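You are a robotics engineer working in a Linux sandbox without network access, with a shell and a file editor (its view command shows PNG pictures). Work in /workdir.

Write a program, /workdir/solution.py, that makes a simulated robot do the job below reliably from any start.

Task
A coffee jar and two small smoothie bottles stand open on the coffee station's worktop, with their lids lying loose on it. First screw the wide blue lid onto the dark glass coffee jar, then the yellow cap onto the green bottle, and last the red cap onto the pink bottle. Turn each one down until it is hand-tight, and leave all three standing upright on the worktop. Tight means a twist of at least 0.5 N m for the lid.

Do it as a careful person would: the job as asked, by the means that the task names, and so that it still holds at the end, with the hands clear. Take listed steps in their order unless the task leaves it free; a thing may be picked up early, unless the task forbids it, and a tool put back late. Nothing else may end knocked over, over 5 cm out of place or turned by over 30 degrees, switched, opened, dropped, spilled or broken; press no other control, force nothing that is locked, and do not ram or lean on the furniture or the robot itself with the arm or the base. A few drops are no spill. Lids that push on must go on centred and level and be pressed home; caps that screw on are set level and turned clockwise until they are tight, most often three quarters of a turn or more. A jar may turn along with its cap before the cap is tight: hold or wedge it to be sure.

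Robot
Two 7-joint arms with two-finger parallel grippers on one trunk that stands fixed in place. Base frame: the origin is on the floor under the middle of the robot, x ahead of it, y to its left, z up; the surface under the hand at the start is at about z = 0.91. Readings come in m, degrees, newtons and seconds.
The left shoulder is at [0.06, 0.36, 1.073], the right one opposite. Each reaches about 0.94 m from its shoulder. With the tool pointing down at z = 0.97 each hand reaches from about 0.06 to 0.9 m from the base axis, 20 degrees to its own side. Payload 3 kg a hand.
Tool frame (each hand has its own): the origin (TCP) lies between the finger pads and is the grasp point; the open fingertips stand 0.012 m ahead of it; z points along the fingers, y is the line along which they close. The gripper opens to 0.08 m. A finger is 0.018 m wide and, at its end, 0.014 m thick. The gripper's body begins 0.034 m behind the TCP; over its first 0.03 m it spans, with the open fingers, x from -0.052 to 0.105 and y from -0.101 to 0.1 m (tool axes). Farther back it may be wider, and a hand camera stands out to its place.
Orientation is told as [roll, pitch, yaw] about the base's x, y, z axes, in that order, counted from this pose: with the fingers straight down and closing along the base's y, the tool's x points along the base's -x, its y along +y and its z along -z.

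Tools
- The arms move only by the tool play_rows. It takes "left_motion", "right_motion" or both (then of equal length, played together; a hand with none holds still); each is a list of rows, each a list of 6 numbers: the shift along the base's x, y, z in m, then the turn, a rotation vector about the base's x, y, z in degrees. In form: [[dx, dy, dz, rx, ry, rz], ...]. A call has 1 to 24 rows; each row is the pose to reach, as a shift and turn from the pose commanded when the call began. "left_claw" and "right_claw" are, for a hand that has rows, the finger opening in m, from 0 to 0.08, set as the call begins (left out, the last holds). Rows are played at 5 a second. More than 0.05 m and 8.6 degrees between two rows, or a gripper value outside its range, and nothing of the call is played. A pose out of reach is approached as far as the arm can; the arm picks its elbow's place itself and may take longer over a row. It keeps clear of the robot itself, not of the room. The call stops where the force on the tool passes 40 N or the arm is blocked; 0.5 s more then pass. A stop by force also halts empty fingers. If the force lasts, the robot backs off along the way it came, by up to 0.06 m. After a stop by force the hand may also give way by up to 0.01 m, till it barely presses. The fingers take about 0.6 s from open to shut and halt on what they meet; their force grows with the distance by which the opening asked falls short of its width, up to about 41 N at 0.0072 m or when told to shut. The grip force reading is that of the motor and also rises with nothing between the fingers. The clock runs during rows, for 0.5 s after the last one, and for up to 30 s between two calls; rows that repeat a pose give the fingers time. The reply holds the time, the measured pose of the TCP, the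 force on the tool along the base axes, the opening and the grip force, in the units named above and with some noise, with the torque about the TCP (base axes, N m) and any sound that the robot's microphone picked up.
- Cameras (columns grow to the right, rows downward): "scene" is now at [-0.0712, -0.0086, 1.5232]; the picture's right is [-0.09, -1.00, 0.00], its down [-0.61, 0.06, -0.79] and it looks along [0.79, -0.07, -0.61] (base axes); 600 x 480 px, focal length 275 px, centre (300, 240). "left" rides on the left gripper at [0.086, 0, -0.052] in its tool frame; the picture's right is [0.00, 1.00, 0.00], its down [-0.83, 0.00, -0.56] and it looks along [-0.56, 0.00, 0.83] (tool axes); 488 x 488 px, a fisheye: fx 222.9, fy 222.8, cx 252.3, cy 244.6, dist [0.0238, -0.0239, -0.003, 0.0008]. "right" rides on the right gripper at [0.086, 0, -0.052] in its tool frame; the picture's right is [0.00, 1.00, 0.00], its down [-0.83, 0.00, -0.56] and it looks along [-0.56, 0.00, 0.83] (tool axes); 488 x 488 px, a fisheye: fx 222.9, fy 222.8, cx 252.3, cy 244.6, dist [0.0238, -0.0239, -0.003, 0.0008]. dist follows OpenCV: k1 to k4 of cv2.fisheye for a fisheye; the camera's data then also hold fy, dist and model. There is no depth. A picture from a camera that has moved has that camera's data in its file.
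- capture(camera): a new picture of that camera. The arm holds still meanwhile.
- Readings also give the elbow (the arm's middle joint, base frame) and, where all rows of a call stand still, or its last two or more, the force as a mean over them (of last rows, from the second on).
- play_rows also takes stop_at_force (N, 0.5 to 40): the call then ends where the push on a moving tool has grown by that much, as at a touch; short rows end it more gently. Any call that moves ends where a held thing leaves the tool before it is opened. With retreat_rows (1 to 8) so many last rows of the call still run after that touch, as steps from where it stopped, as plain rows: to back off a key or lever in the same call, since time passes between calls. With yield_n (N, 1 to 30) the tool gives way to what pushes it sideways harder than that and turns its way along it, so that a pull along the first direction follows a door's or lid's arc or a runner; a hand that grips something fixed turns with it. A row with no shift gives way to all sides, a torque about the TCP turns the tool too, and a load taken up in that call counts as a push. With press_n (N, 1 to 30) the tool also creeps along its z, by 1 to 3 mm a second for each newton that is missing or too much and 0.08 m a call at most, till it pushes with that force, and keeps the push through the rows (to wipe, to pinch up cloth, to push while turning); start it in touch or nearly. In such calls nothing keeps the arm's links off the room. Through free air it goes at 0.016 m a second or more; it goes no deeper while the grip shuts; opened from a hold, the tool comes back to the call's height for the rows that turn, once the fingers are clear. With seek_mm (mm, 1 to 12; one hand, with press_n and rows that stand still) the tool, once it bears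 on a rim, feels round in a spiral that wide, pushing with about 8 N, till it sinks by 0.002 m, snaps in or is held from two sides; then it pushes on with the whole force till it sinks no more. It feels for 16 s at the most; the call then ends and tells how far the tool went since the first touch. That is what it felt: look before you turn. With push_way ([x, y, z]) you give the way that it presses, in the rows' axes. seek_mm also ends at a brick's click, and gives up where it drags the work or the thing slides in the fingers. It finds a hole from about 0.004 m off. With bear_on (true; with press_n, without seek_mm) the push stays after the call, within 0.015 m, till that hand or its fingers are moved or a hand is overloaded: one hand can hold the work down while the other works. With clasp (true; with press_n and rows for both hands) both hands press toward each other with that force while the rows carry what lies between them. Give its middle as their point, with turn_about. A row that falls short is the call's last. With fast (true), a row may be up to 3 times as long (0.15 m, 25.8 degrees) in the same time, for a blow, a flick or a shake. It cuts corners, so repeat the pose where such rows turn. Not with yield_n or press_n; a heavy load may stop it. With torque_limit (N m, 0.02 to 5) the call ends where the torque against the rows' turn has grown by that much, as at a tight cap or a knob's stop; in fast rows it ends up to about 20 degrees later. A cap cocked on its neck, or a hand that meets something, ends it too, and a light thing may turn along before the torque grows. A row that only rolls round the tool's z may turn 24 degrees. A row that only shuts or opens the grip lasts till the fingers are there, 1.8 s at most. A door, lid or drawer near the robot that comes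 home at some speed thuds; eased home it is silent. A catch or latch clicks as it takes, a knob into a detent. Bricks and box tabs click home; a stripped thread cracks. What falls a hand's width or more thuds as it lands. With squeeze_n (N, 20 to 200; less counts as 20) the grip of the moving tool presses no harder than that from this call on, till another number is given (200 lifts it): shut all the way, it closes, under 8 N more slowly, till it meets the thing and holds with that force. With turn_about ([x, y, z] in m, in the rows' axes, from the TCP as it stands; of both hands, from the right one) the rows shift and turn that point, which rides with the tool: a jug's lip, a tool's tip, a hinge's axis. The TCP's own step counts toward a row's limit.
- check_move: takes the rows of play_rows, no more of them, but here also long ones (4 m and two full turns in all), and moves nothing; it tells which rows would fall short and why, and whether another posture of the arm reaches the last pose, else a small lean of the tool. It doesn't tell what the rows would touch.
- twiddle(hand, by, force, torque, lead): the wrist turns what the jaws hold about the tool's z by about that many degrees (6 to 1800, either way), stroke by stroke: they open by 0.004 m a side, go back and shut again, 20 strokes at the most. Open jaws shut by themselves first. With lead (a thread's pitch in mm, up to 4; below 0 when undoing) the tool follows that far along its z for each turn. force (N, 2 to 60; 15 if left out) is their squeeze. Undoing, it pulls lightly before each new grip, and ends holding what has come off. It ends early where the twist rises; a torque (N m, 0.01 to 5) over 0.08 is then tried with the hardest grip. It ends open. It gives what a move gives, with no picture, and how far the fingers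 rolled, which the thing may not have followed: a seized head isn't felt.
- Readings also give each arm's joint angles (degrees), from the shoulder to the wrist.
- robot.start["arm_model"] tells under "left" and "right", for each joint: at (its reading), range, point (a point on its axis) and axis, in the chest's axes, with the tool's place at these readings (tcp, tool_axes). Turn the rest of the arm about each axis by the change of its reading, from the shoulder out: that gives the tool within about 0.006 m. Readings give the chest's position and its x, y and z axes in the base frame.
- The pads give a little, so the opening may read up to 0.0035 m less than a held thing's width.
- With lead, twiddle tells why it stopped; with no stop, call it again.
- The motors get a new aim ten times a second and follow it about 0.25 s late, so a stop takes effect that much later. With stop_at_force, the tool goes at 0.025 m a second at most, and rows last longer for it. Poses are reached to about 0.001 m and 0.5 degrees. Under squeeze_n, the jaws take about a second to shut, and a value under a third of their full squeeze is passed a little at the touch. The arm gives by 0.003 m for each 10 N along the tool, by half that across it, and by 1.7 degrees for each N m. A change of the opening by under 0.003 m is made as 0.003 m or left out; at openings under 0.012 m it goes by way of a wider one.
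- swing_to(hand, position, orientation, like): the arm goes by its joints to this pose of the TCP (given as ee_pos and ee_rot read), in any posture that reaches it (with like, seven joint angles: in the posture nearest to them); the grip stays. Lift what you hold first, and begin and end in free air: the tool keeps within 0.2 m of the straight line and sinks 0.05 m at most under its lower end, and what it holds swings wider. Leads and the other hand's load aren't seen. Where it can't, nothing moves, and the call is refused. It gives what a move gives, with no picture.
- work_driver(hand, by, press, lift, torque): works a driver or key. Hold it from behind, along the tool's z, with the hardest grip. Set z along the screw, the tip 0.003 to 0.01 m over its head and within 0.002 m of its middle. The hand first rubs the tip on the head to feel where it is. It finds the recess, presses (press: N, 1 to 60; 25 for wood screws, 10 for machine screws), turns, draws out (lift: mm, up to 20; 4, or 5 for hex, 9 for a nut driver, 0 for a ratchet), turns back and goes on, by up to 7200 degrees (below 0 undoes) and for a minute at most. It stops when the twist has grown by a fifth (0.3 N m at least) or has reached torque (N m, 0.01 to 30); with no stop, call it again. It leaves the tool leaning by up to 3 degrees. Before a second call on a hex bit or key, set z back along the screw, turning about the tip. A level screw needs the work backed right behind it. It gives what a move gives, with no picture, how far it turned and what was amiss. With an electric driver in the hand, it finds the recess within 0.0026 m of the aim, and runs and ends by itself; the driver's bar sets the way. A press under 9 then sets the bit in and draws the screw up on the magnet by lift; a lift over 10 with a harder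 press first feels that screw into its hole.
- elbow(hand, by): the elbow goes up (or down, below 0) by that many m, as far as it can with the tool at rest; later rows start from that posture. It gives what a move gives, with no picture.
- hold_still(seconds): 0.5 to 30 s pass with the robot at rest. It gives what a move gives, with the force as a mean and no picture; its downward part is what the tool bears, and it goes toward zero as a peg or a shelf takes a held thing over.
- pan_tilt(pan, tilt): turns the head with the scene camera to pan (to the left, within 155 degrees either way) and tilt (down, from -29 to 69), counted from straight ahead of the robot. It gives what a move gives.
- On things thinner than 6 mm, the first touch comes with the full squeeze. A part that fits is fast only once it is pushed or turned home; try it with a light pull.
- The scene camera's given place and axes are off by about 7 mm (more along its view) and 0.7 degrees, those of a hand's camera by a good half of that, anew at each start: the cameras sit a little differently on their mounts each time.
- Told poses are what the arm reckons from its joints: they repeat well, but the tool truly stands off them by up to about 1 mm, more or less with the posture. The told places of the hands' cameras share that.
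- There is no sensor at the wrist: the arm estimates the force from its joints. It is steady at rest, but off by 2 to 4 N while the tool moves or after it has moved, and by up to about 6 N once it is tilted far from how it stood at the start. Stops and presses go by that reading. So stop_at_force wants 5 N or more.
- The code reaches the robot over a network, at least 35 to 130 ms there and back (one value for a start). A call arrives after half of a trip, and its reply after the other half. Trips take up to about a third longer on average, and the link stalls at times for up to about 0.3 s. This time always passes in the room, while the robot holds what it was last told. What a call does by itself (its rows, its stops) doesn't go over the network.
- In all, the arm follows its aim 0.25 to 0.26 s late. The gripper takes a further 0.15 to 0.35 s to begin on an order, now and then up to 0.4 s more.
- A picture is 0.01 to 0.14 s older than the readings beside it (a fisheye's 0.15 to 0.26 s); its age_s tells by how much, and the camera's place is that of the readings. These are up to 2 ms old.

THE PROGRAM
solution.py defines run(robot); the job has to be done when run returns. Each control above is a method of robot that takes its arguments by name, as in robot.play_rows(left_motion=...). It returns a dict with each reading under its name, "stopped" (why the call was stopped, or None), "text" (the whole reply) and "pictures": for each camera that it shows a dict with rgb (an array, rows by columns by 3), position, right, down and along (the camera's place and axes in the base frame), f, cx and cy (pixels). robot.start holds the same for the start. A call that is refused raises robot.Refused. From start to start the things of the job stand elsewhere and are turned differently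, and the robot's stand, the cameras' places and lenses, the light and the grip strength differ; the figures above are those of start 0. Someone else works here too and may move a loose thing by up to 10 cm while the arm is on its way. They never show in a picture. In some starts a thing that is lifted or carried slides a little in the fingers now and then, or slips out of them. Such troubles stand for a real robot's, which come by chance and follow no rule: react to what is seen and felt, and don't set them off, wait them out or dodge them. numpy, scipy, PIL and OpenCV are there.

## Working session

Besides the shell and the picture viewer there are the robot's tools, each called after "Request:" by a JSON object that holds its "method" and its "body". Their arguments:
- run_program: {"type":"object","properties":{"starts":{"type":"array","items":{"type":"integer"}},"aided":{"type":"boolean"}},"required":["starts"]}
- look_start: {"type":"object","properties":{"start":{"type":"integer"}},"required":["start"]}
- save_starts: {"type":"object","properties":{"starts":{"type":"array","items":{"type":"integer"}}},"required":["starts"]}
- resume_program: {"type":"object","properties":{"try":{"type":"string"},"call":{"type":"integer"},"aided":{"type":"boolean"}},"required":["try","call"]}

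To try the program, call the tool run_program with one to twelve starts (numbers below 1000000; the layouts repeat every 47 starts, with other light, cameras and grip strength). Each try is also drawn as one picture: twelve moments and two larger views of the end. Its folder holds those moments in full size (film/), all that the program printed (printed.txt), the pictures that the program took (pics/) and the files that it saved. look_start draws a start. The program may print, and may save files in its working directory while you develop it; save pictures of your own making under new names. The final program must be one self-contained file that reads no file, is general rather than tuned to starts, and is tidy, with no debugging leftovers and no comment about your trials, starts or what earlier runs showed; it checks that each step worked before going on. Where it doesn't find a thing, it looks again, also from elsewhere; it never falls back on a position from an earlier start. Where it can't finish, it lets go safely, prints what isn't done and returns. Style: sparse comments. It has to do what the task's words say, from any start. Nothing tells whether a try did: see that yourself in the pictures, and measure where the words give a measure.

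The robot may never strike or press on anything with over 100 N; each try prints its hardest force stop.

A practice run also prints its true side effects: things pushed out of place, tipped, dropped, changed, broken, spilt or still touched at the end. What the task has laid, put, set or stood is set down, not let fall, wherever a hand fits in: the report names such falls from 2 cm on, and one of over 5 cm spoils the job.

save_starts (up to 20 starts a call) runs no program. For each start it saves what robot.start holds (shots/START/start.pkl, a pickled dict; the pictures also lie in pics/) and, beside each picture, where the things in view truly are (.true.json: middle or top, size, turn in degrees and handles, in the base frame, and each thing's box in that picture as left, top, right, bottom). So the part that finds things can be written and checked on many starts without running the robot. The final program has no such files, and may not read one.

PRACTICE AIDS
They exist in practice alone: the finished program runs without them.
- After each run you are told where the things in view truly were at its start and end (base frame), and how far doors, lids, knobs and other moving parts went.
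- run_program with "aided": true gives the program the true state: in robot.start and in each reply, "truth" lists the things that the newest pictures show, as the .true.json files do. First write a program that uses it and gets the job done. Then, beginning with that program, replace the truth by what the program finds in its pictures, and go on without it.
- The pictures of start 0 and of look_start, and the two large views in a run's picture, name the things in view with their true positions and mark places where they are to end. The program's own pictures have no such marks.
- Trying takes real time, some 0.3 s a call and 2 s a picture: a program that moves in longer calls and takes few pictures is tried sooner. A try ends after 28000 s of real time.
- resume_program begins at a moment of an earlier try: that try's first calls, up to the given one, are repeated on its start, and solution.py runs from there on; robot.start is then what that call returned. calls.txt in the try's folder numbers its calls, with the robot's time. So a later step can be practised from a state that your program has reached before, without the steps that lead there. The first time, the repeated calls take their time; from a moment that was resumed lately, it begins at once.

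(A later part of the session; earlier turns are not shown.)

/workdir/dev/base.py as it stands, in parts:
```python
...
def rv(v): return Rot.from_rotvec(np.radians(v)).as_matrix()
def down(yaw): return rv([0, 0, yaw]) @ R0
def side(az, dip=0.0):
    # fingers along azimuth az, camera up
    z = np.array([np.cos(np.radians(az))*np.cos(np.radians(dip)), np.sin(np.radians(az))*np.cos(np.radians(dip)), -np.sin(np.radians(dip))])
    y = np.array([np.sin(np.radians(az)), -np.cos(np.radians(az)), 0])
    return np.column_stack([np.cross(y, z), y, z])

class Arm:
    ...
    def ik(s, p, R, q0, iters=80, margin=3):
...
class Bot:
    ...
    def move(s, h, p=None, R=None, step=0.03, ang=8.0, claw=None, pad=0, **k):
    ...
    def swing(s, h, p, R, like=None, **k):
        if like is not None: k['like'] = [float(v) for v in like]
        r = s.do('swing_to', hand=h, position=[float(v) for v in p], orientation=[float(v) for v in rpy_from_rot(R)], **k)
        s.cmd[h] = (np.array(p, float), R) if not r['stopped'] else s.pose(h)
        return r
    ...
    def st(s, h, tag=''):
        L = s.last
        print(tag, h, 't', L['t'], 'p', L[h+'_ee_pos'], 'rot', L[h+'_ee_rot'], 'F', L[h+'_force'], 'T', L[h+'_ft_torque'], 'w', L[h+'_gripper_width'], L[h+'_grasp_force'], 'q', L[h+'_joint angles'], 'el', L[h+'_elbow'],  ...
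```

Request:
{"method": "run_program", "body": {"starts": [3], "aided": true}}

```text
start 3: the program ran to its end; ended at 14 s after 18 calls; force stops 0; side effects: none; picture: runs/004_start3/film.png
truly, at the start (base frame, m): coffee jar middle [0.735, -0.15, 0.991], turned 80.0 degrees; smoothie bottle middle [0.662, -0.002, 0.984], turned -34.0 degrees; smoothie bottle middle [0.721, 0.133, 0.984], turned 80.0 degrees; pod coffee brewer lid middle [0.866, 0.245, 1.156], turned to -0.0 degrees (shut 0.0, open 100.0); lid middle [0.59, -0.22, 0.923], turned 90.0 degrees; slice of bread middle [0.626, 0.31, 0.923]; lid middle [0.58, 0.1, 0.917], turned 90.0 degrees; side plate middle [0.625, 0.31, 0.92], turned 90.0 degrees; kettle lid middle [0.937, -0.115, 1.125], turned to -0.0 degrees (shut 0.0, open 82.0); coffee pod middle [0.64, 0.43, 0.928], turned -90.0 degrees; kettle switch middle [0.839, -0.167, 0.948], turned to 0.0 degrees (shut 0.0, open 14.0); sugar bowl lid middle [0.785, 0.025, 0.986], turned 90.0 degrees; lid middle [0.58, -0.09, 0.917], turned 90.0 degrees; pod coffee brewer brew button middle [0.966, 0.205, 1.147], slid to -0.0 (shut 0.0, open 0.003); pod coffee brewer power button middle [0.966, 0.285, 1.147], slid to -0.0 (shut 0.0, open 0.003); coffee pod middle [0.62, 0.49, 0.928], turned -90.0 degrees
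truly, at the end (base frame, m): coffee jar middle [0.735, -0.15, 0.991], turned 80.0 degrees; smoothie bottle middle [0.662, -0.002, 0.984], turned -34.0 degrees; smoothie bottle middle [0.721, 0.133, 0.984], turned 80.0 degrees; lid middle [0.59, -0.22, 0.923], turned 90.0 degrees; kettle switch middle [0.839, -0.167, 0.948], turned to 0.0 degrees (shut 0.0, open 14.0); lid middle [0.58, -0.09, 0.917], turned 90.0 degrees; kettle middle [0.936, -0.143, 1.024], turned -90.0 degrees; sugar bowl lid middle [0.785, 0.025, 0.986], turned 90.0 degrees; kettle lid middle [0.937, -0.115, 1.125], turned to -0.0 degrees (shut 0.0, open 82.0); sugar bowl middle [0.785, 0.025, 0.942], turned 90.0 degrees; kettle base middle [0.936, -0.112, 0.921], turned -90.0 degrees; pod coffee brewer lid middle [0.866, 0.245, 1.156], turned to -0.0 degrees (shut 0.0, open 100.0); lid middle [0.58, 0.1, 0.917], turned 90.0 degrees; mug middle [0.8, -0.432, 0.787], turned 90.0 degrees; plug middle [1.06, -0.383, 0.926], turned -90.0 degrees; brewer water tank middle [0.989, 0.118, 1.007], turned 90.0 degrees
truly, parts that move: pod coffee brewer lid turns from 0 (shut) to 100 (open) degrees: -0 at the start, -0 to -0 on the way, -0 at the end; kettle lid turns from 0 (shut) to 82 (open) degrees: -0 at the start, -0 to -0 on the way, -0 at the end; kettle switch turns from 0 (shut) to 14 (open) degrees: 0 at the start, 0 to 0 on the way, 0 at the end; pod coffee brewer brew button slides from 0 (shut) to 3 (open) mm: -0 at the start, -0 to -0 on the way, -0 at the end; pod coffee brewer power button slides from 0 (shut) to 3 (open) mm: -0 at the start, -0 to -0 on the way, -0 at the end
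20.36755696   8.36739273  12.84531015 112.91979096  94.88584229
  78.49430459  58.21944004]
solution.py:97: UserWarning: Gimbal lock detected. Setting third angle to zero since it is not possible to uniquely determine all angles.
  r = b.swing('right', p, side(az), like=q, show=True)
swing_to {'hand': 'right', 'position': [0.6939575828009197, -0.262763114494309, 1.2], 'orientation': [110.0, 90.0, 0.0], 'like': [-20.367556957234893, 8.367392731694537, 12.845310153720536, 112.9197909591183, 94.88584229006135, 78.4943045918537, 58.219440042075746]} 
 t: 3.0
left_ee_pos: [0.555, 0.2211, 1.2678]
left_ee_rot: [0.0, 0.0, 0.0]
left_force: [0.7, -0.2, -0.4]
left_ft_torque: [0.02, 0.09, -0.12]
left_gripper_width: 0.08
left_grasp_force: 0.1
left_joint angles: [9.2, -7.4, 5.9, 98.0, 0.7, 89.4, 15.1]
left_elbow: [0.099, 0.3448, 1.397]
right_ee_pos: [0.6942, -0.2634, 1.1997]
right_ee_rot: [-80.3, 89.9, 169.4]
right_force: [0.8, 1.6, -2.5]
right_ft_torque: [0.26, -0.36, 0.27]
right_gripper_width: 0.08
right_grasp_force: 0.1
right_joint angles: [-14.4, 8.1, 6.5, 113.1, 95.6, 79.0, 58.4]
right_elbow: [0.1839, -0.3821, 1.3739]
chest position: [-0.0, 0.0002, 1.0729]
chest axes: [[1.0, 0.0, 0.0], [0.0, 1.0, 0.0], [0.0, 0.0, 1.0]]
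head pan, tilt: [-6.8, 36.5]
 right t 5.2 p [0.6939, -0.2625, 1.0003] rot [-145.7, 90.0, 104.4] F [1.9, 0.0, -1.6] T [0.24, -0.32, 0.31] w 0.08 0.1 q [-19.4, 27.0, 11.9, 114.9, 95.7, 78.8, 37.5] el [0.269, -0.415, 1.3181] None
 right t 6.4 p [0.711, -0.2156, 0.9846] rot [-46.4, 90.0, -156.3] F [3.2, 2.6, -0.1] T [0.06, -0.32, 0.22] w 0.08 0.0 q [-15.8, 30.7, 14.0, 111.6, 98.6, 74.5, 36.3] el [0.2872, -0.4041, 1.3041] None
 right t 7.5 p [0.7109, -0.2156, 1.04] rot [-38.3, 89.8, -148.3] F [2.8, 2.9, -1.8] T [0.19, -0.5, 0.37] w 0.08 0.1 q [-16.2, 24.4, 14.6, 112.9, 98.6, 73.9, 41.5] el [0.261, -0.3969, 1.3281] None
 left t 10.1 p [0.6602, 0.0002, 1.1507] rot [0.1, 0.0, 0.0] F [-0.9, -0.2, -0.6] T [0.01, -0.09, -0.14] w 0.08 0.1 q [21.9, 28.8, 13.1, 67.2, -6.4, 84.8, 34.1] el [0.259, 0.26, 1.3109] None
 left t 11.5 p [0.6776, -0.0458, 1.1728] rot [-0.1, 0.0, -13.5] F [-0.6, -0.3, -1.0] T [0.1, 0.07, -0.13] w 0.08 0.1 q [29.6, 50.8, 12.6, 26.0, -10.0, 103.6, 21.8] el [0.3081, 0.1981, 1.2098] None
 left t 13.8 p [0.6571, 0.0048, 1.2217] rot [0.0, 0.1, -73.9] F [0.0, -0.5, -1.2] T [0.07, 0.01, -0.09] w 0.08 0.1 q [20.9, 32.8, 17.6, 50.5, -9.6, 97.9, -39.4] el [0.2731, 0.2519, 1.2959] None
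taken
dict_keys(['stopped', 'text', 'taken', 'truth', 'pictures'])
```

```bash
cd /workdir; ls runs/004_start3 runs/004_start3/pics; cat runs/004_start3/calls.txt | cut -c1-200; cat > dev/show.py <<'E'
import sys,cv2,numpy as np
# usage: show.py out scale ncols gamma files...
out,sc,nc,g=sys.argv[1],float(sys.argv[2]),int(sys.argv[3]),float(sys.argv[4])
ims=[]
for f in sys.argv[5:]:
    crop=None
    if ':' in f: f,c=f.split(':'); crop=list(map(int,c.split(',')))
    im=cv2.imread(f)
    if crop: im=im[crop[1]:crop[3],crop[0]:crop[2]]
    im=(255*(im/255.)**g).astype(np.uint8)
    im=cv2.resize(im,None,fx=sc,fy=sc,interpolation=cv2.INTER_CUBIC if sc>1 else cv2.INTER_AREA)
    cv2.putText(im,f.split('/')[-1][:-4],(3,14),0,0.45,(0,255,255),1)
    ims.append(im)
H=max(i.shape[0] for i in ims);W=max(i.shape[1] for i in ims)
ims=[cv2.copyMakeBorder(i,0,H-i.shape[0],0,W-i.shape[1],0) for i in ims]
while len(ims)%nc: ims.append(ims[0]*0)
cv2.imwrite(out,np.vstack([np.hstack(ims[i:i+nc]) for i in range(0,len(ims),nc)]))
E
cd runs/004_start3/pics; python3 /workdir/dev/show.py /workdir/dev/m.png 1.1 3 0.7 $(ls *.png | grep -v ^000 | sed -n '1,9p')
```

```text
runs/004_start3:
calls.txt
film
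film.png
pics
printed.txt
solution.py

runs/004_start3/pics:
000_left.json
000_left.png
000_right.json
000_right.png
000_scene.json
000_scene.png
002_scene.json
002_scene.png
003_left.json
003_left.png
005_right.json
005_right.png
006_scene.json
006_scene.png
008_right.json
008_right.png
010_right.json
010_right.png
012_left.json
012_left.png
015_left.json
015_left.png
017_left.json
017_left.png
018_right.json
018_right.png
019_scene.json
019_scene.png
1 3.0 s swing_to
2 3.1 s capture
3 3.2 s capture
4 5.2 s play_rows
5 5.2 s capture
6 5.3 s capture
7 6.4 s play_rows
8 6.5 s capture
9 7.5 s play_rows
10 7.6 s capture
11 10.1 s play_rows
12 10.2 s capture
13 11.5 s play_rows
14 11.6 s capture
15 13.8 s play_rows
16 13.9 s capture
17 14.0 s capture
18 14.1 s capture
```

View /workdir/dev/m.png

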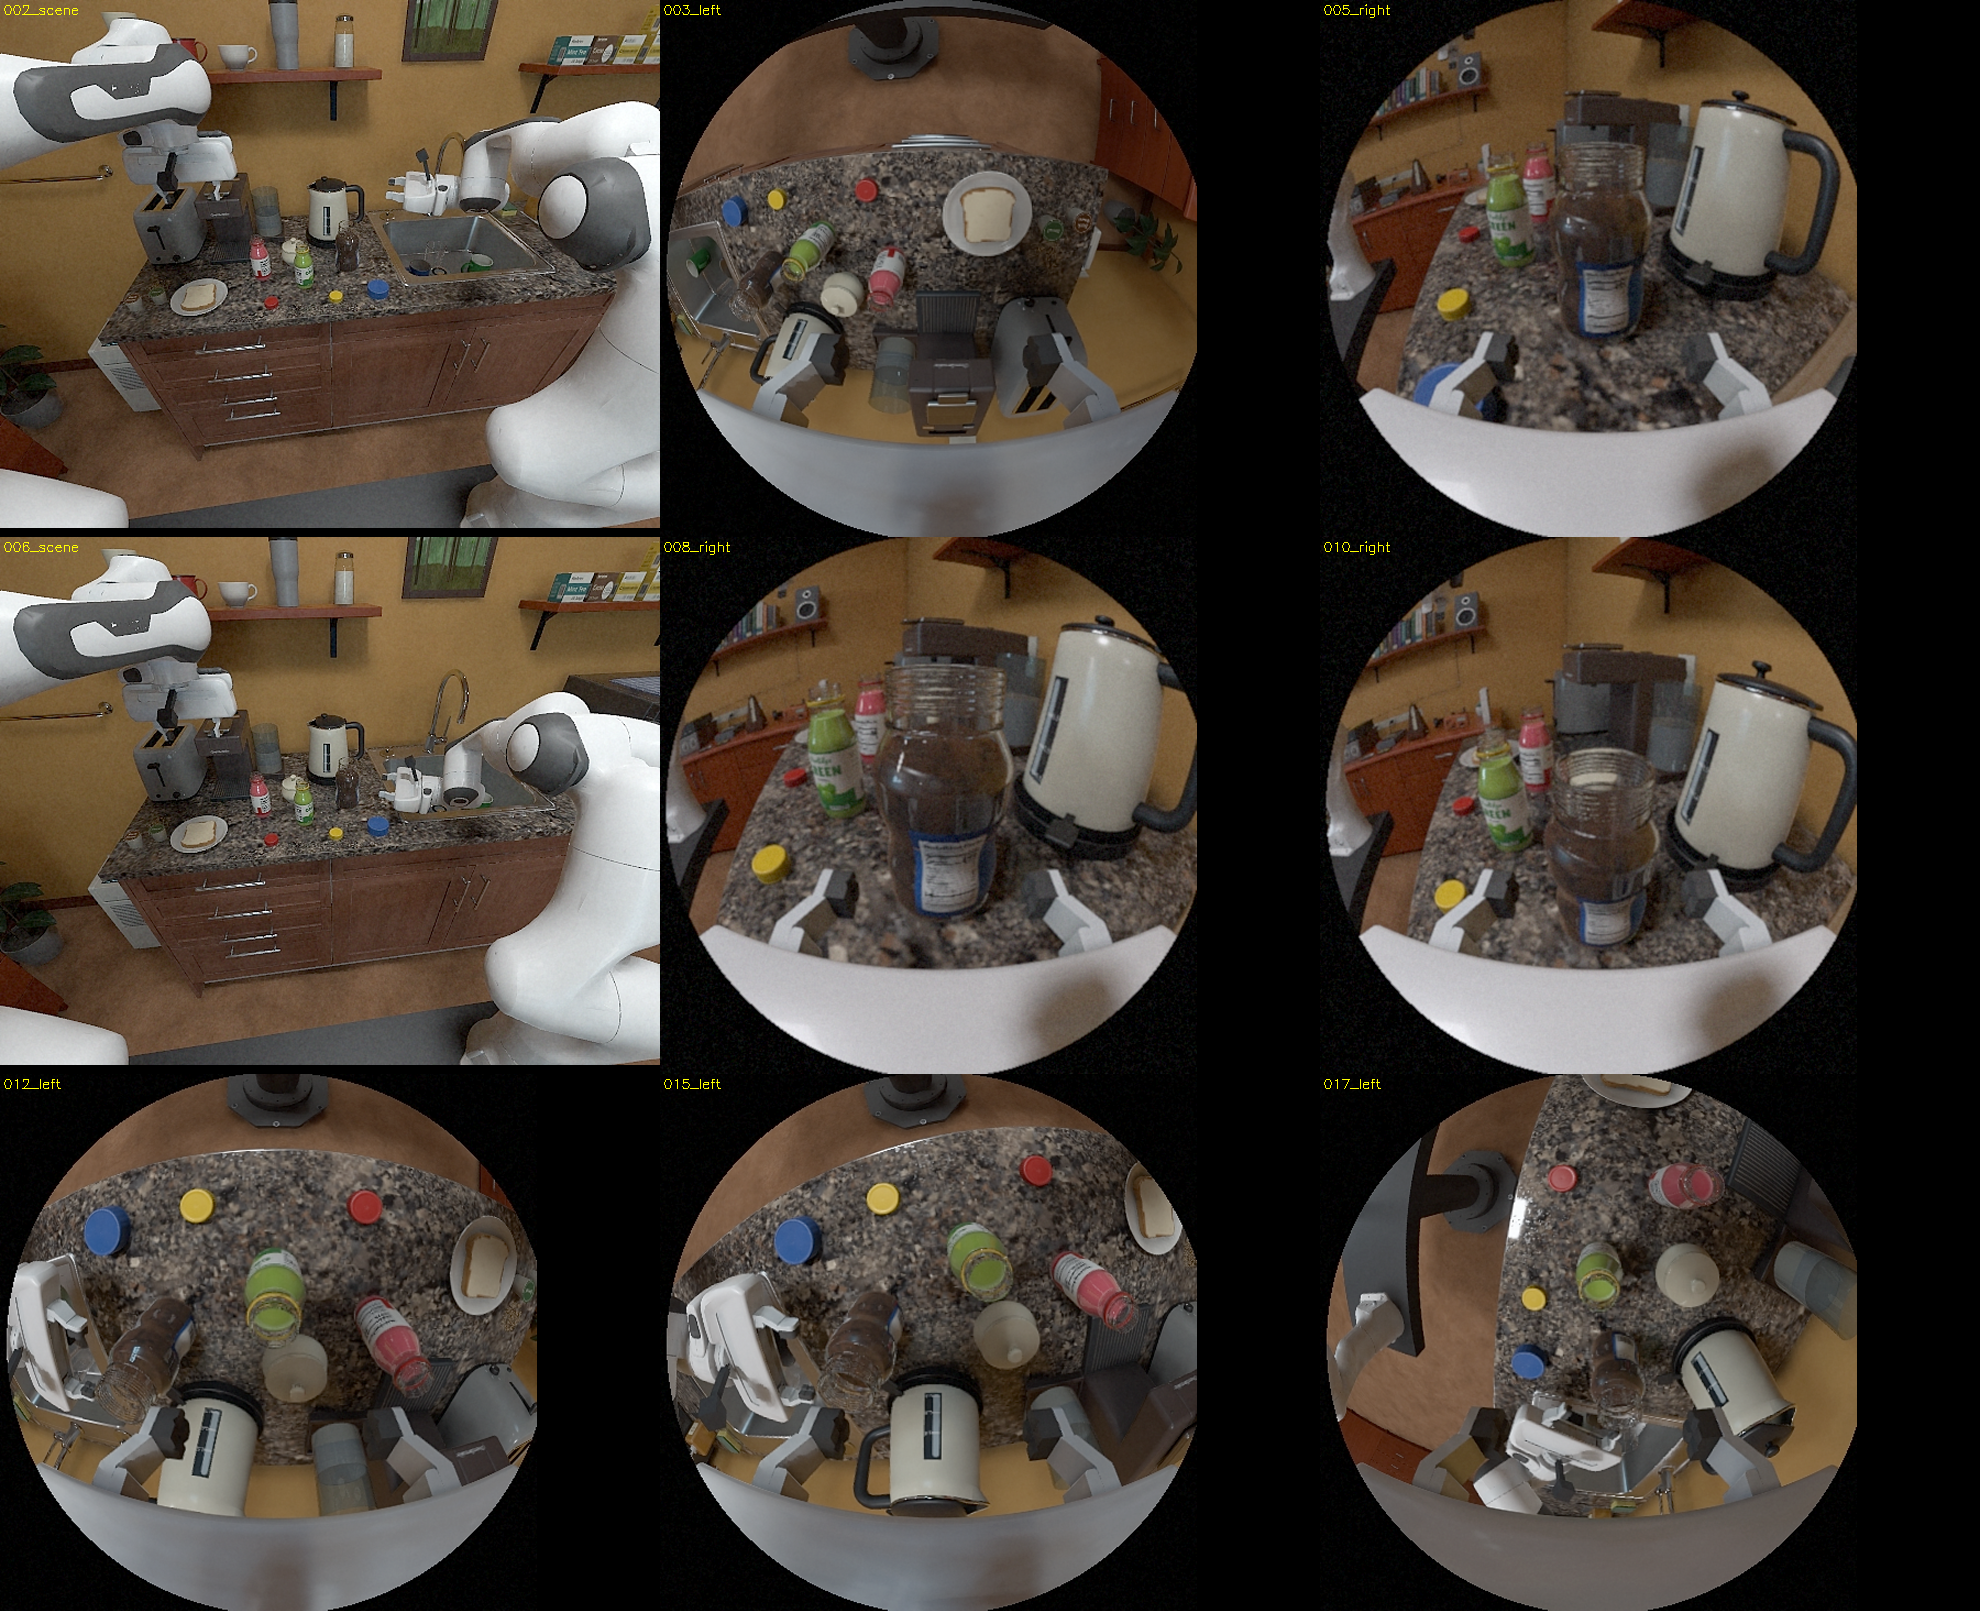

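```bash
cd /workdir; cat > dev/cam.py <<'E'
import json,cv2,numpy as np
def load(f):
    d=json.load(open(f.replace('.png','.json')))
    d={k:(np.array(v) if isinstance(v,list) else v) for k,v in d.items()}
    d['rgb']=cv2.imread(f)[:,:,::-1].copy(); return d
def project(c,P):
    d=np.asarray(P)-c['position']
    x,y,z=d@c['right'],d@c['down'],d@c['along']
    if c.get('model')=='fisheye':
        r=np.hypot(x,y)+1e-12; t=np.arctan2(r,z); k=c['dist']; t2=t*t
        s=t*(1+t2*(k[0]+t2*(k[1]+t2*(k[2]+t2*k[3]))))/r
        return c['cx']+c['f']*x*s, c['cy']+c['fy']*y*s
    return c['cx']+c['f']*x/z, c['cy']+c['f']*y/z
def sample(c,P):
    u,v=project(c,P)
    return cv2.remap(c['rgb'],u.astype(np.float32),v.astype(np.float32),cv2.INTER_CUBIC)
def profile_view(c,xy,S=4,z0=0.9,z1=1.085,R=0.055,grid=True):
    # pixel (r,z) -> the point of the silhouette of a cylinder of radius r
    d=np.array(xy)-c['position'][:2]; D=np.linalg.norm(d); d/=D; n=np.array([d[1],-d[0]])
    r,z=np.meshgrid(np.arange(-R,R,0.001/S),np.arange(z1,z0,-0.001/S))
    a=r*np.sqrt(np.clip(1-(r/D)**2,0,1)); b=-r*r/D
    P=np.dstack([xy[0]+a*n[0]+b*d[0],xy[1]+a*n[1]+b*d[1],z])
    im=sample(c,P); im=(255*(im/255.)**0.6).astype(np.uint8)
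    if grid:
        for h in range(0,180,10):
            y=int((z1-0.91-h/1000)*1000*S); cv2.line(im,(0,y),(14,y),(255,255,0)); cv2.putText(im,str(h),(16,y+4),0,0.4,(255,255,0))
            for rr in range(-50,51,10): cv2.circle(im,(int((R*1000+rr)*S),y),1,(0,255,255),-1)
    return im
E
python3 - <<'E'
import sys; sys.path.insert(0,'/workdir/dev')
from cam import *
d='/workdir/runs/004_start3/pics/'
ims=[profile_view(load(d+f),xy) for f,xy in [('005_right.png',(0.735,-0.15)),('008_right.png',(0.735,-0.15)),('008_right.png',(0.662,-0.002)),('012_left.png',(0.721,0.133))]]
cv2.imwrite('/workdir/dev/m.png',np.hstack(ims)[:,:,::-1])
E
```

```text
(no output)
```

View /workdir/dev/m.png

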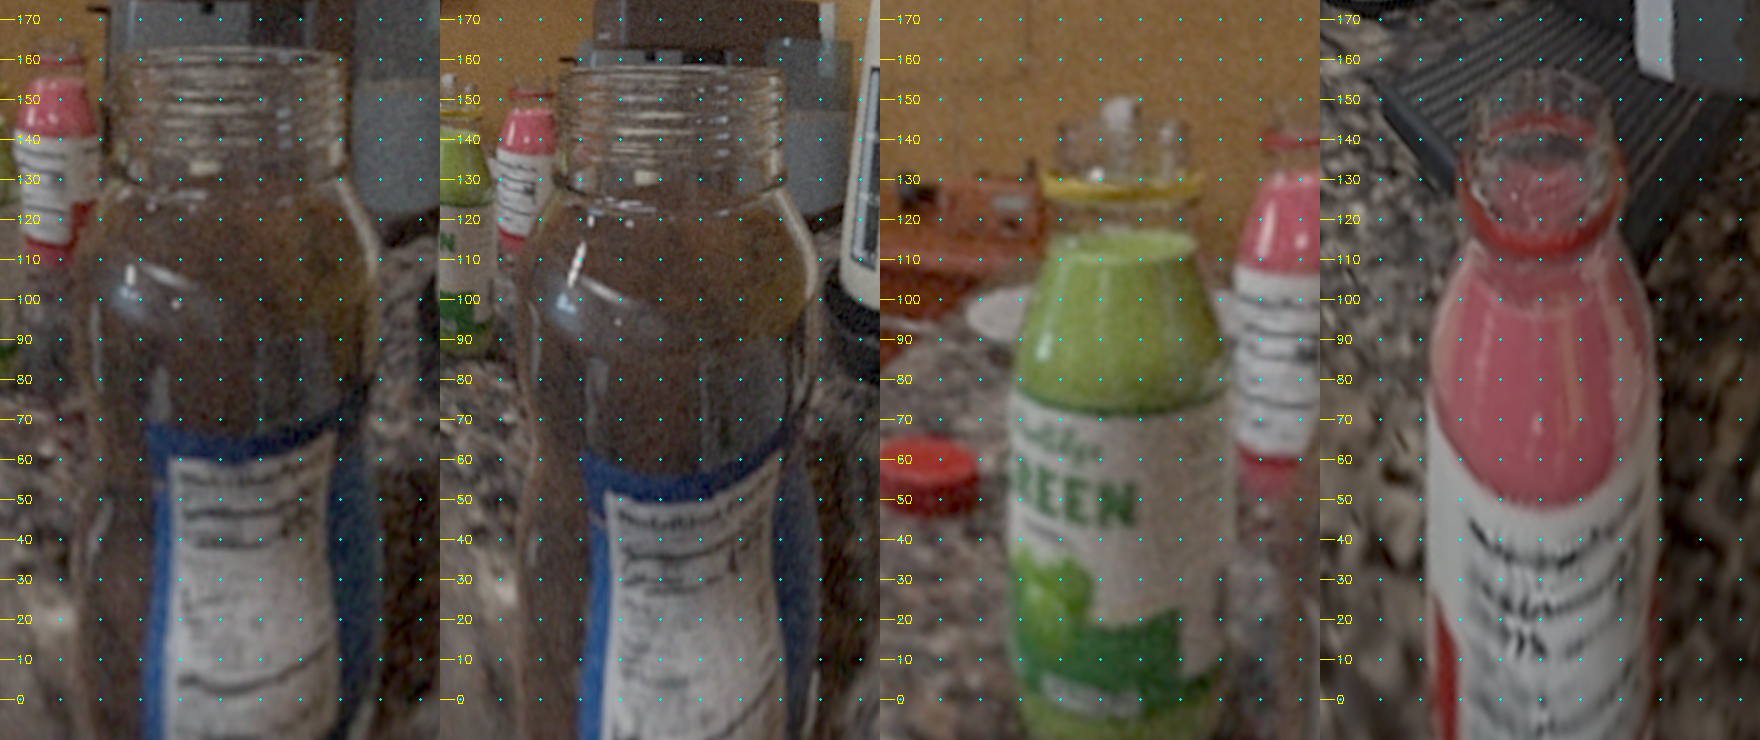

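```bash
cd /workdir; cat > dev/e2.py <<'E'

def tr(b, cam='scene', tag=''):
    r = b.r.capture(camera=cam)
    print('  TRUTH', tag, [(t['name'][:3], t['centre'], t['yaw'], t['tilt']) for t in r['truth'] if t['name'] in ('lid', 'coffee jar', 'smoothie bottle')])
_do = Bot.do
def run(robot):
    import warnings; warnings.simplefilter('ignore')
    b = Bot(robot)
    J = np.array([0.681, -0.106]); L = np.array([0.59, -0.17]); Z = 0.91
    A = Arm(robot.start, 'left')
    az = -5; u = np.array([np.cos(np.radians(az)), np.sin(np.radians(az))])
    b.move('right', np.r_[L, 1.15], down(35))
    b.move('right', np.r_[L, Z + 0.03])
    b.move('right', np.r_[L, Z + 0.018], step=0.005, pad=2); b.st('right')
    b.move('right', claw=0.0, pad=5); b.st('right', 'grip')
    b.move('right', np.r_[L, 1.15]); b.st('right')
    tr(b)
    p = np.r_[J - 0.2*u, 1.02]
    q = A.ik(p, side(az), [20, 20, 20, 120, -130, 60, 0]); print(q)
    b.move('right', np.r_[L + [0.05, -0.1], 1.15], down(0)); b.st('right')
    r = b.swing('left', p, side(az), like=q); b.st('left')
    b.move('left', np.r_[J - 0.07*u, Z + 0.072]); b.st('left')
    b.move('left', np.r_[J - 0.006*u, Z + 0.072], step=0.01, stop_at_force=8); b.st('left')
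    tr(b, 'left')
    b.move('left', claw=0.0, pad=5); b.st('left', 'grip')
    tr(b, 'left')
    b.move('right', np.r_[J, 1.15], down(40))
    b.move('right', np.r_[J, Z + 0.163 + 0.03], pad=3); b.st('right')
    tr(b, 'left'); tr(b, 'right')
    b.move('right', np.r_[J, Z + 0.14], step=0.003, stop_at_force=6); b.st('right', 'touch'); print(b.last['text'])
    tr(b, 'left')
    for k in range(5):
        for i in range(6):
            b.move('right', None, rv([0, 0, -15]) @ b.cmd['right'][1], ang=5, press_n=5, torque_limit=0.6); b.st('right', 'turn'); print('    left', b.last['left_force'], b.last['left_ft_torque'])
            if b.last['stopped']: break
        tr(b, 'left')
        if b.last['stopped']: print(b.last['text']); break
        b.move('right', claw=0.08, pad=3)
        b.move('right', None, down(40), ang=20)
        b.move('right', claw=0.0, pad=5); b.st('right', 'regrip')
    tr(b, 'right'); tr(b)
E
cat dev/base.py dev/e2.py > solution.py
```

```text
(no output)
```

Request:
{"method": "run_program", "body": {"starts": [30], "aided": true}}

```text
start 30: the program ran to its end; ended at 73 s after 53 calls; force stops 0; side effects: coffee jar is still touched; coffee jar/cap is still touched; picture: runs/005_start30/film.png
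truly, at the start (base frame, m): coffee jar middle [0.681, -0.106, 0.991], turned 92.0 degrees; smoothie bottle middle [0.652, 0.076, 0.984], turned -131.0 degrees; smoothie bottle middle [0.677, 0.213, 0.984], turned -107.0 degrees; lid middle [0.58, 0.15, 0.917], turned 90.0 degrees; slice of bread middle [0.626, 0.36, 0.923]; lid middle [0.59, -0.17, 0.923], turned 90.0 degrees; side plate middle [0.625, 0.36, 0.92], turned 90.0 degrees; lid middle [0.58, -0.04, 0.917], turned 90.0 degrees; coffee pod middle [0.64, 0.48, 0.928], turned -90.0 degrees; pod coffee brewer lid middle [0.866, 0.295, 1.156], turned to -0.0 degrees (shut 0.0, open 100.0); coffee pod middle [0.62, 0.54, 0.928], turned -90.0 degrees
truly, at the end (base frame, m): coffee jar middle [0.681, -0.106, 0.992], turned 92.0 degrees; smoothie bottle middle [0.652, 0.076, 0.984], turned -131.0 degrees; smoothie bottle middle [0.677, 0.213, 0.984], turned -107.0 degrees; lid middle [0.681, -0.106, 1.064], turned -175.0 degrees; kettle switch middle [0.839, -0.117, 0.948], turned to 0.0 degrees (shut 0.0, open 14.0); sugar bowl lid middle [0.785, 0.075, 0.986], turned 90.0 degrees; sugar bowl middle [0.785, 0.075, 0.942], turned 90.0 degrees; kettle middle [0.936, -0.093, 1.024], turned -90.0 degrees; kettle lid middle [0.937, -0.065, 1.125], turned to -0.0 degrees (shut 0.0, open 82.0); kettle base middle [0.936, -0.062, 0.921], turned -90.0 degrees; lid middle [0.58, 0.15, 0.917], turned 90.0 degrees; mug middle [0.8, -0.382, 0.787], turned 90.0 degrees; brewer water tank middle [0.989, 0.168, 1.007], turned 90.0 degrees; top coffee station drawer middle [0.763, 0.279, 0.787], slid to 0.0 (shut 0.0, open 0.475)
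truly, parts that move: pod coffee brewer lid turns from 0 (shut) to 100 (open) degrees: -0 at the start, -0 to -0 on the way, -0 at the end; kettle switch turns from 0 (shut) to 14 (open) degrees: 0 at the start, 0 to 0 on the way, 0 at the end; kettle lid turns from 0 (shut) to 82 (open) degrees: -0 at the start, -0 to -0 on the way, -0 at the end; tap spout turns from 0 (shut) to 60 (open) degrees: 0 at the start, 0 to 0 on the way, 0 at the end; top coffee station drawer slides from 0 (shut) to 475 (open) mm: 0 at the start, 0 to 0 on the way, 0 at the end
 -131.0, 0), ('smo', [0.677, 0.213, 0.984], -107.0, 0), ('lid', [0.681, -0.106, 1.064], -173.0, 0), ('lid', [0.58, -0.04, 0.917], 90.0, 0), ('lid', [0.58, 0.15, 0.917], 90.0, 0)]
regrip right t 70.9 p [0.6808, -0.1055, 1.0626] rot [0.4, 0.1, 38.7] F [-0.6, -1.1, 0.4] T [0.26, -0.14, 0.1] w 0.0652 43.9 q [14.8, 22.5, 8.9, 89.2, -3.2, 68.8, -14.5] el [0.247, -0.298, 1.334] None
STOP play_rows stopped in row 3 (right hand): the torque grew by the amount asked; the commanded pose is now the measured one
turn right t 72.1 p [0.681, -0.1057, 1.0628] rot [0.4, 0.1, 33.6] F [-0.5, 0.2, 1.0] T [-0.01, -0.05, -0.19] w 0.0644 41.7 q [15.3, 22.5, 8.2, 89.2, -3.0, 68.7, -9.6] el [0.2458, -0.2971, 1.3342] stopped in row 3 (right hand): the torque grew by the amount asked; the commanded pose is now the measured one
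    left [-1.4, -1.8, 2.7] [-0.28, 0.23, 0.13]
  TRUTH  [('cof', [0.681, -0.106, 0.992], 92.0, 0), ('smo', [0.652, 0.076, 0.984], -131.0, 0), ('smo', [0.677, 0.213, 0.984], -107.0, 0), ('lid', [0.681, -0.106, 1.064], -175.0, 0), ('lid', [0.58, -0.04, 0.917], 90.0, 0), ('lid', [0.58, 0.15, 0.917], 90.0, 0)]
t: 72.1
left_ee_pos: [0.6745, -0.1059, 0.982]
left_ee_rot: [-54.2, 90.0, 120.2]
left_force: [-1.4, -1.8, 2.7]
left_ft_torque: [-0.28, 0.23, 0.13]
left_gripper_width: 0.0756
left_grasp_force: 43.4
left_joint angles: [29.5, 37.0, 17.1, 101.8, -137.5, 62.9, -35.6]
left_elbow: [0.2681, 0.2142, 1.2778]
right_ee_pos: [0.681, -0.1057, 1.0628]
right_ee_rot: [0.4, 0.1, 33.6]
right_force: [-0.5, 0.2, 1.0]
right_ft_torque: [-0.01, -0.05, -0.19]
right_gripper_width: 0.0644
right_grasp_force: 41.7
right_joint angles: [15.3, 22.5, 8.2, 89.2, -3.0, 68.7, -9.6]
right_elbow: [0.2458, -0.2971, 1.3342]
right joints allow a turn about the tool's z of: [130.0, -210.0]
chest position: [-0.0001, 0.0, 1.0731]
chest axes: [[1.0, 0.0, 0.0], [0.0, 1.0, 0.0], [0.0, 0.0, 1.0]]
head pan, tilt: [0.3, 34.8]
stopped in row 3 (right hand): the torque grew by the amount asked; the commanded pose is now the measured one
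  TRUTH  [('cof', [0.681, -0.106, 0.992], 92.0, 0), ('smo', [0.652, 0.076, 0.984], -131.0, 0), ('smo', [0.677, 0.213, 0.984], -107.0, 0), ('lid', [0.681, -0.106, 1.064], -175.0, 0), ('lid', [0.58, -0.04, 0.917], 90.0, 0), ('lid', [0.58, 0.15, 0.917], 90.0, 0)]
  TRUTH  [('cof', [0.681, -0.106, 0.992], 92.0, 0), ('smo', [0.652, 0.076, 0.984], -131.0, 0), ('smo', [0.677, 0.213, 0.984], -107.0, 0), ('lid', [0.681, -0.106, 1.064], -175.0, 0), ('lid', [0.58, 0.15, 0.917], 90.0, 0)]
```

```bash
cd /workdir; python3 - <<'E'
import re
for l in open('runs/005_start30/printed.txt'):
    l=l.rstrip()
    l=re.sub(r' q \[.*?\] el \[.*?\]','',l)
    if 'TRUTH' in l:
        l=' '.join(m for m in re.findall(r"\('(?:cof|lid)'.*?\)",l) if '0.917' not in m)
    if l.startswith('t: 72'): break
    print(l[:170])
E
```

```text
 right t 5.5 p [0.5905, -0.1702, 0.9281] rot [-0.1, 0.3, 34.9] F [-0.5, -1.6, -0.2] T [0.29, 0.03, 0.23] w 0.0799 0.1 None
grip right t 7.7 p [0.5905, -0.1702, 0.9282] rot [-0.1, 0.3, 34.9] F [-0.5, -1.6, 0.1] T [0.24, 0.01, 0.18] w 0.0652 43.9 None
 right t 9.9 p [0.5907, -0.1702, 1.1501] rot [-0.1, 0.1, 34.9] F [2.2, -1.5, 0.7] T [0.11, 0.19, -0.01] w 0.0652 44.0 None
('cof', [0.681, -0.106, 0.991], 92.0, 0) ('lid', [0.59, -0.171, 1.145], 90.0, 0)
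[  34.58384381   14.96647047   26.65704864  131.57419574 -122.40367858
   75.70123474  -32.88854874]
 right t 11.7 p [0.6403, -0.27, 1.1507] rot [-0.1, 0.2, 0.2] F [-1.1, -0.1, 0.5] T [-0.05, 0.08, -0.12] w 0.0652 44.0 None
 left t 15.5 p [0.4819, -0.089, 1.0197] rot [-7.4, 90.0, 167.6] F [1.2, -1.0, 0.9] T [-0.28, 0.2, -0.07] w 0.0799 0.0 None
 left t 17.1 p [0.6107, -0.0999, 0.9817] rot [45.6, 90.0, -139.3] F [-1.7, -1.2, 0.8] T [-0.3, 0.05, 0.0] w 0.0799 0.1 None
 left t 20.3 p [0.6752, -0.1048, 0.9823] rot [11.0, 90.0, -174.0] F [-0.1, -0.5, 2.1] T [-0.38, 0.21, -0.21] w 0.0799 0.0 None
('cof', [0.681, -0.106, 0.991], 92.0, 0) ('lid', [0.64, -0.27, 1.145], 55.0, 0)
grip left t 22.7 p [0.675, -0.1051, 0.9825] rot [-49.7, 90.0, 125.3] F [-0.2, -0.5, 2.3] T [-0.39, 0.25, -0.19] w 0.0756 44.5 None
('cof', [0.681, -0.106, 0.991], 92.0, 0) ('lid', [0.64, -0.27, 1.145], 55.0, 0)
 right t 26.3 p [0.6813, -0.1061, 1.1033] rot [0.2, -0.1, 39.9] F [0.4, -1.2, 1.0] T [0.07, 0.0, -0.02] w 0.0652 44.0 None
('cof', [0.681, -0.106, 0.991], 92.0, 0) ('lid', [0.681, -0.106, 1.098], 95.0, 0)
('cof', [0.681, -0.106, 0.991], 92.0, 0) ('lid', [0.681, -0.106, 1.098], 95.0, 0)
STOP play_rows stopped in row 13 (right hand): the force on the tool changed by as much as was asked; the commanded pose now lies on the row's line, as far along as the t
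touch right t 29.8 p [0.6809, -0.1054, 1.0715] rot [0.1, 0.0, 39.9] F [1.1, 0.8, 2.4] T [-0.12, 0.0, 0.11] w 0.0652 43.8 stopped in row 13 (right hand): the force on the 
t: 29.8
left_ee_pos: [0.6749, -0.1051, 0.9824]
left_ee_rot: [-55.6, 90.0, 119.4]
left_force: [-0.4, 0.3, 2.3]
left_ft_torque: [-0.4, 0.15, -0.2]
left_gripper_width: 0.0756
left_grasp_force: 43.8
left_joint angles: [29.5, 37.1, 17.3, 101.7, -136.8, 63.4, -35.9]
left_elbow: [0.268, 0.214, 1.2779]
right_ee_pos: [0.6809, -0.1054, 1.0715]
right_ee_rot: [0.1, 0.0, 39.9]
right_force: [1.1, 0.8, 2.4]
right_ft_torque: [-0.12, 0.0, 0.11]
right_gripper_width: 0.0652
right_grasp_force: 43.8
right_joint angles: [16.2, 22.0, 7.3, 88.5, -2.9, 69.6, -15.9]
right_elbow: [0.2439, -0.2959, 1.335]
right joints allow a turn about the tool's z of: [140.0, -200.0]
chest position: [-0.0001, 0.0, 1.0731]
chest axes: [[1.0, 0.0, 0.0], [0.0, 1.0, 0.0], [0.0, 0.0, 1.0]]
head pan, tilt: [0.3, 34.8]
stopped in row 13 (right hand): the force on the tool changed by as much as was asked; the commanded pose now lies on the row's line, as far along as the tool got
('cof', [0.681, -0.106, 0.992], 92.0, 0) ('lid', [0.681, -0.106, 1.067], 95.0, 0)
turn right t 31.2 p [0.681, -0.1056, 1.0714] rot [0.0, -0.1, 25.1] F [-2.0, 1.1, 4.4] T [0.05, -0.15, 0.22] w 0.0652 43.8 None
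    left [0.0, -0.1, 2.4] [-0.4, 0.23, -0.28]
turn right t 32.4 p [0.6811, -0.1058, 1.0712] rot [0.0, -0.1, 9.9] F [-0.4, 1.6, 5.3] T [-0.13, -0.01, 0.3] w 0.0652 43.6 None
    left [-0.1, 0.0, 2.5] [-0.4, 0.21, -0.29]
turn right t 33.7 p [0.6811, -0.1056, 1.071] rot [-0.1, -0.1, -4.8] F [0.3, -1.2, 4.0] T [0.13, 0.02, 0.16] w 0.0652 43.9 None
    left [-0.4, 0.6, 2.6] [-0.41, 0.15, -0.27]
turn right t 34.9 p [0.6811, -0.1059, 1.0708] rot [-0.1, 0.0, -19.8] F [0.9, 0.3, 3.8] T [0.19, 0.22, 0.15] w 0.0652 44.2 None
    left [0.3, 0.1, 2.5] [-0.45, 0.19, -0.26]
turn right t 36.3 p [0.681, -0.106, 1.0706] rot [-0.1, 0.0, -34.8] F [-1.3, -1.0, 4.2] T [0.0, -0.17, 0.01] w 0.0652 44.7 None
    left [0.1, 0.6, 2.7] [-0.4, 0.26, -0.34]
turn right t 37.8 p [0.6809, -0.106, 1.0704] rot [-0.1, 0.0, -49.8] F [-2.0, -0.9, 3.5] T [0.11, -0.28, 0.14] w 0.0652 43.6 None
    left [0.2, 0.6, 2.8] [-0.39, 0.24, -0.28]
('cof', [0.681, -0.106, 0.991], 92.0, 0) ('lid', [0.681, -0.106, 1.065], 6.0, 0)
regrip right t 44.0 p [0.6809, -0.1055, 1.0692] rot [0.1, -0.1, 39.9] F [-0.4, 0.0, 1.3] T [0.21, -0.01, -0.15] w 0.0655 44.0 None
turn right t 45.2 p [0.6808, -0.1055, 1.069] rot [0.0, -0.2, 25.0] F [0.4, -0.7, 2.5] T [0.24, 0.1, 0.05] w 0.0655 43.8 None
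    left [-0.2, 1.1, 2.9] [-0.42, 0.16, -0.31]
turn right t 46.5 p [0.6808, -0.1056, 1.0688] rot [0.0, -0.2, 10.1] F [-1.1, -0.8, 6.2] T [0.23, -0.08, 0.09] w 0.0655 44.2 None
    left [-0.3, 1.5, 2.8] [-0.37, 0.15, -0.33]
turn right t 47.7 p [0.6808, -0.1056, 1.0687] rot [0.0, -0.2, -4.9] F [1.1, -0.3, 4.8] T [0.1, 0.01, 0.04] w 0.0655 44.1 None
    left [-0.1, 1.2, 2.8] [-0.39, 0.21, -0.33]
turn right t 49.0 p [0.6806, -0.1056, 1.0684] rot [0.1, -0.2, -19.9] F [-0.2, -0.8, 4.9] T [0.13, -0.06, -0.02] w 0.0655 44.2 None
    left [0.2, 1.1, 2.9] [-0.42, 0.21, -0.36]
turn right t 50.2 p [0.6806, -0.1057, 1.0682] rot [0.1, -0.2, -35.0] F [-0.3, -1.0, 5.9] T [0.18, 0.06, 0.03] w 0.0655 44.3 None
    left [0.0, 0.9, 2.8] [-0.35, 0.23, -0.25]
turn right t 51.6 p [0.6805, -0.1057, 1.068] rot [0.2, -0.2, -50.0] F [1.8, 0.4, 5.0] T [-0.04, 0.33, -0.01] w 0.0655 44.0 None
    left [0.3, 1.0, 2.9] [-0.45, 0.2, -0.29]
('cof', [0.681, -0.106, 0.991], 92.0, 0) ('lid', [0.681, -0.106, 1.064], -84.0, 0)
regrip right t 57.9 p [0.6807, -0.1057, 1.0659] rot [-0.1, 0.2, 39.9] F [-1.9, 0.3, 0.4] T [0.05, -0.24, 0.03] w 0.0652 43.9 None
turn right t 59.1 p [0.6807, -0.1057, 1.0657] rot [-0.2, 0.1, 24.8] F [-1.7, -2.8, 3.4] T [0.26, -0.18, 0.14] w 0.0652 44.0 None
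    left [0.7, 0.3, 3.2] [-0.32, 0.24, -0.28]
turn right t 60.4 p [0.6807, -0.1057, 1.0655] rot [-0.2, 0.1, 10.1] F [-0.3, -1.0, 4.1] T [0.08, 0.17, -0.05] w 0.0652 43.9 None
    left [0.9, 0.4, 3.1] [-0.37, 0.23, -0.31]
turn right t 61.6 p [0.6808, -0.1058, 1.0653] rot [-0.3, 0.0, -4.9] F [-0.4, 0.5, 4.2] T [-0.04, 0.0, -0.05] w 0.0652 43.6 None
    left [1.2, 0.2, 3.1] [-0.38, 0.25, -0.36]
turn right t 62.8 p [0.6808, -0.1058, 1.0651] rot [-0.3, 0.0, -19.8] F [-2.1, -1.0, 5.5] T [0.08, 0.06, 0.1] w 0.0652 43.7 None
    left [1.0, 0.3, 3.1] [-0.35, 0.25, -0.29]
turn right t 64.0 p [0.6809, -0.1059, 1.065] rot [-0.3, 0.0, -34.7] F [-2.7, -0.8, 6.6] T [0.07, 0.0, 0.45] w 0.0652 44.3 None
    left [1.0, 0.0, 3.1] [-0.17, 0.17, -0.49]
turn right t 65.3 p [0.6808, -0.1059, 1.0648] rot [-0.3, 0.1, -49.0] F [-1.2, -3.2, 3.4] T [0.31, 0.05, 0.59] w 0.0652 44.1 None
    left [1.5, 0.7, 2.9] [-0.28, 0.19, -0.87]
('cof', [0.681, -0.106, 0.992], 91.0, 0) ('lid', [0.681, -0.106, 1.064], -173.0, 0)
regrip right t 70.9 p [0.6808, -0.1055, 1.0626] rot [0.4, 0.1, 38.7] F [-0.6, -1.1, 0.4] T [0.26, -0.14, 0.1] w 0.0652 43.9 None
STOP play_rows stopped in row 3 (right hand): the torque grew by the amount asked; the commanded pose is now the measured one
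turn right t 72.1 p [0.681, -0.1057, 1.0628] rot [0.4, 0.1, 33.6] F [-0.5, 0.2, 1.0] T [-0.01, -0.05, -0.19] w 0.0644 41.7 stopped in row 3 (right hand): the torque grew 
    left [-1.4, -1.8, 2.7] [-0.28, 0.23, 0.13]
('cof', [0.681, -0.106, 0.992], 92.0, 0) ('lid', [0.681, -0.106, 1.064], -175.0, 0)
```

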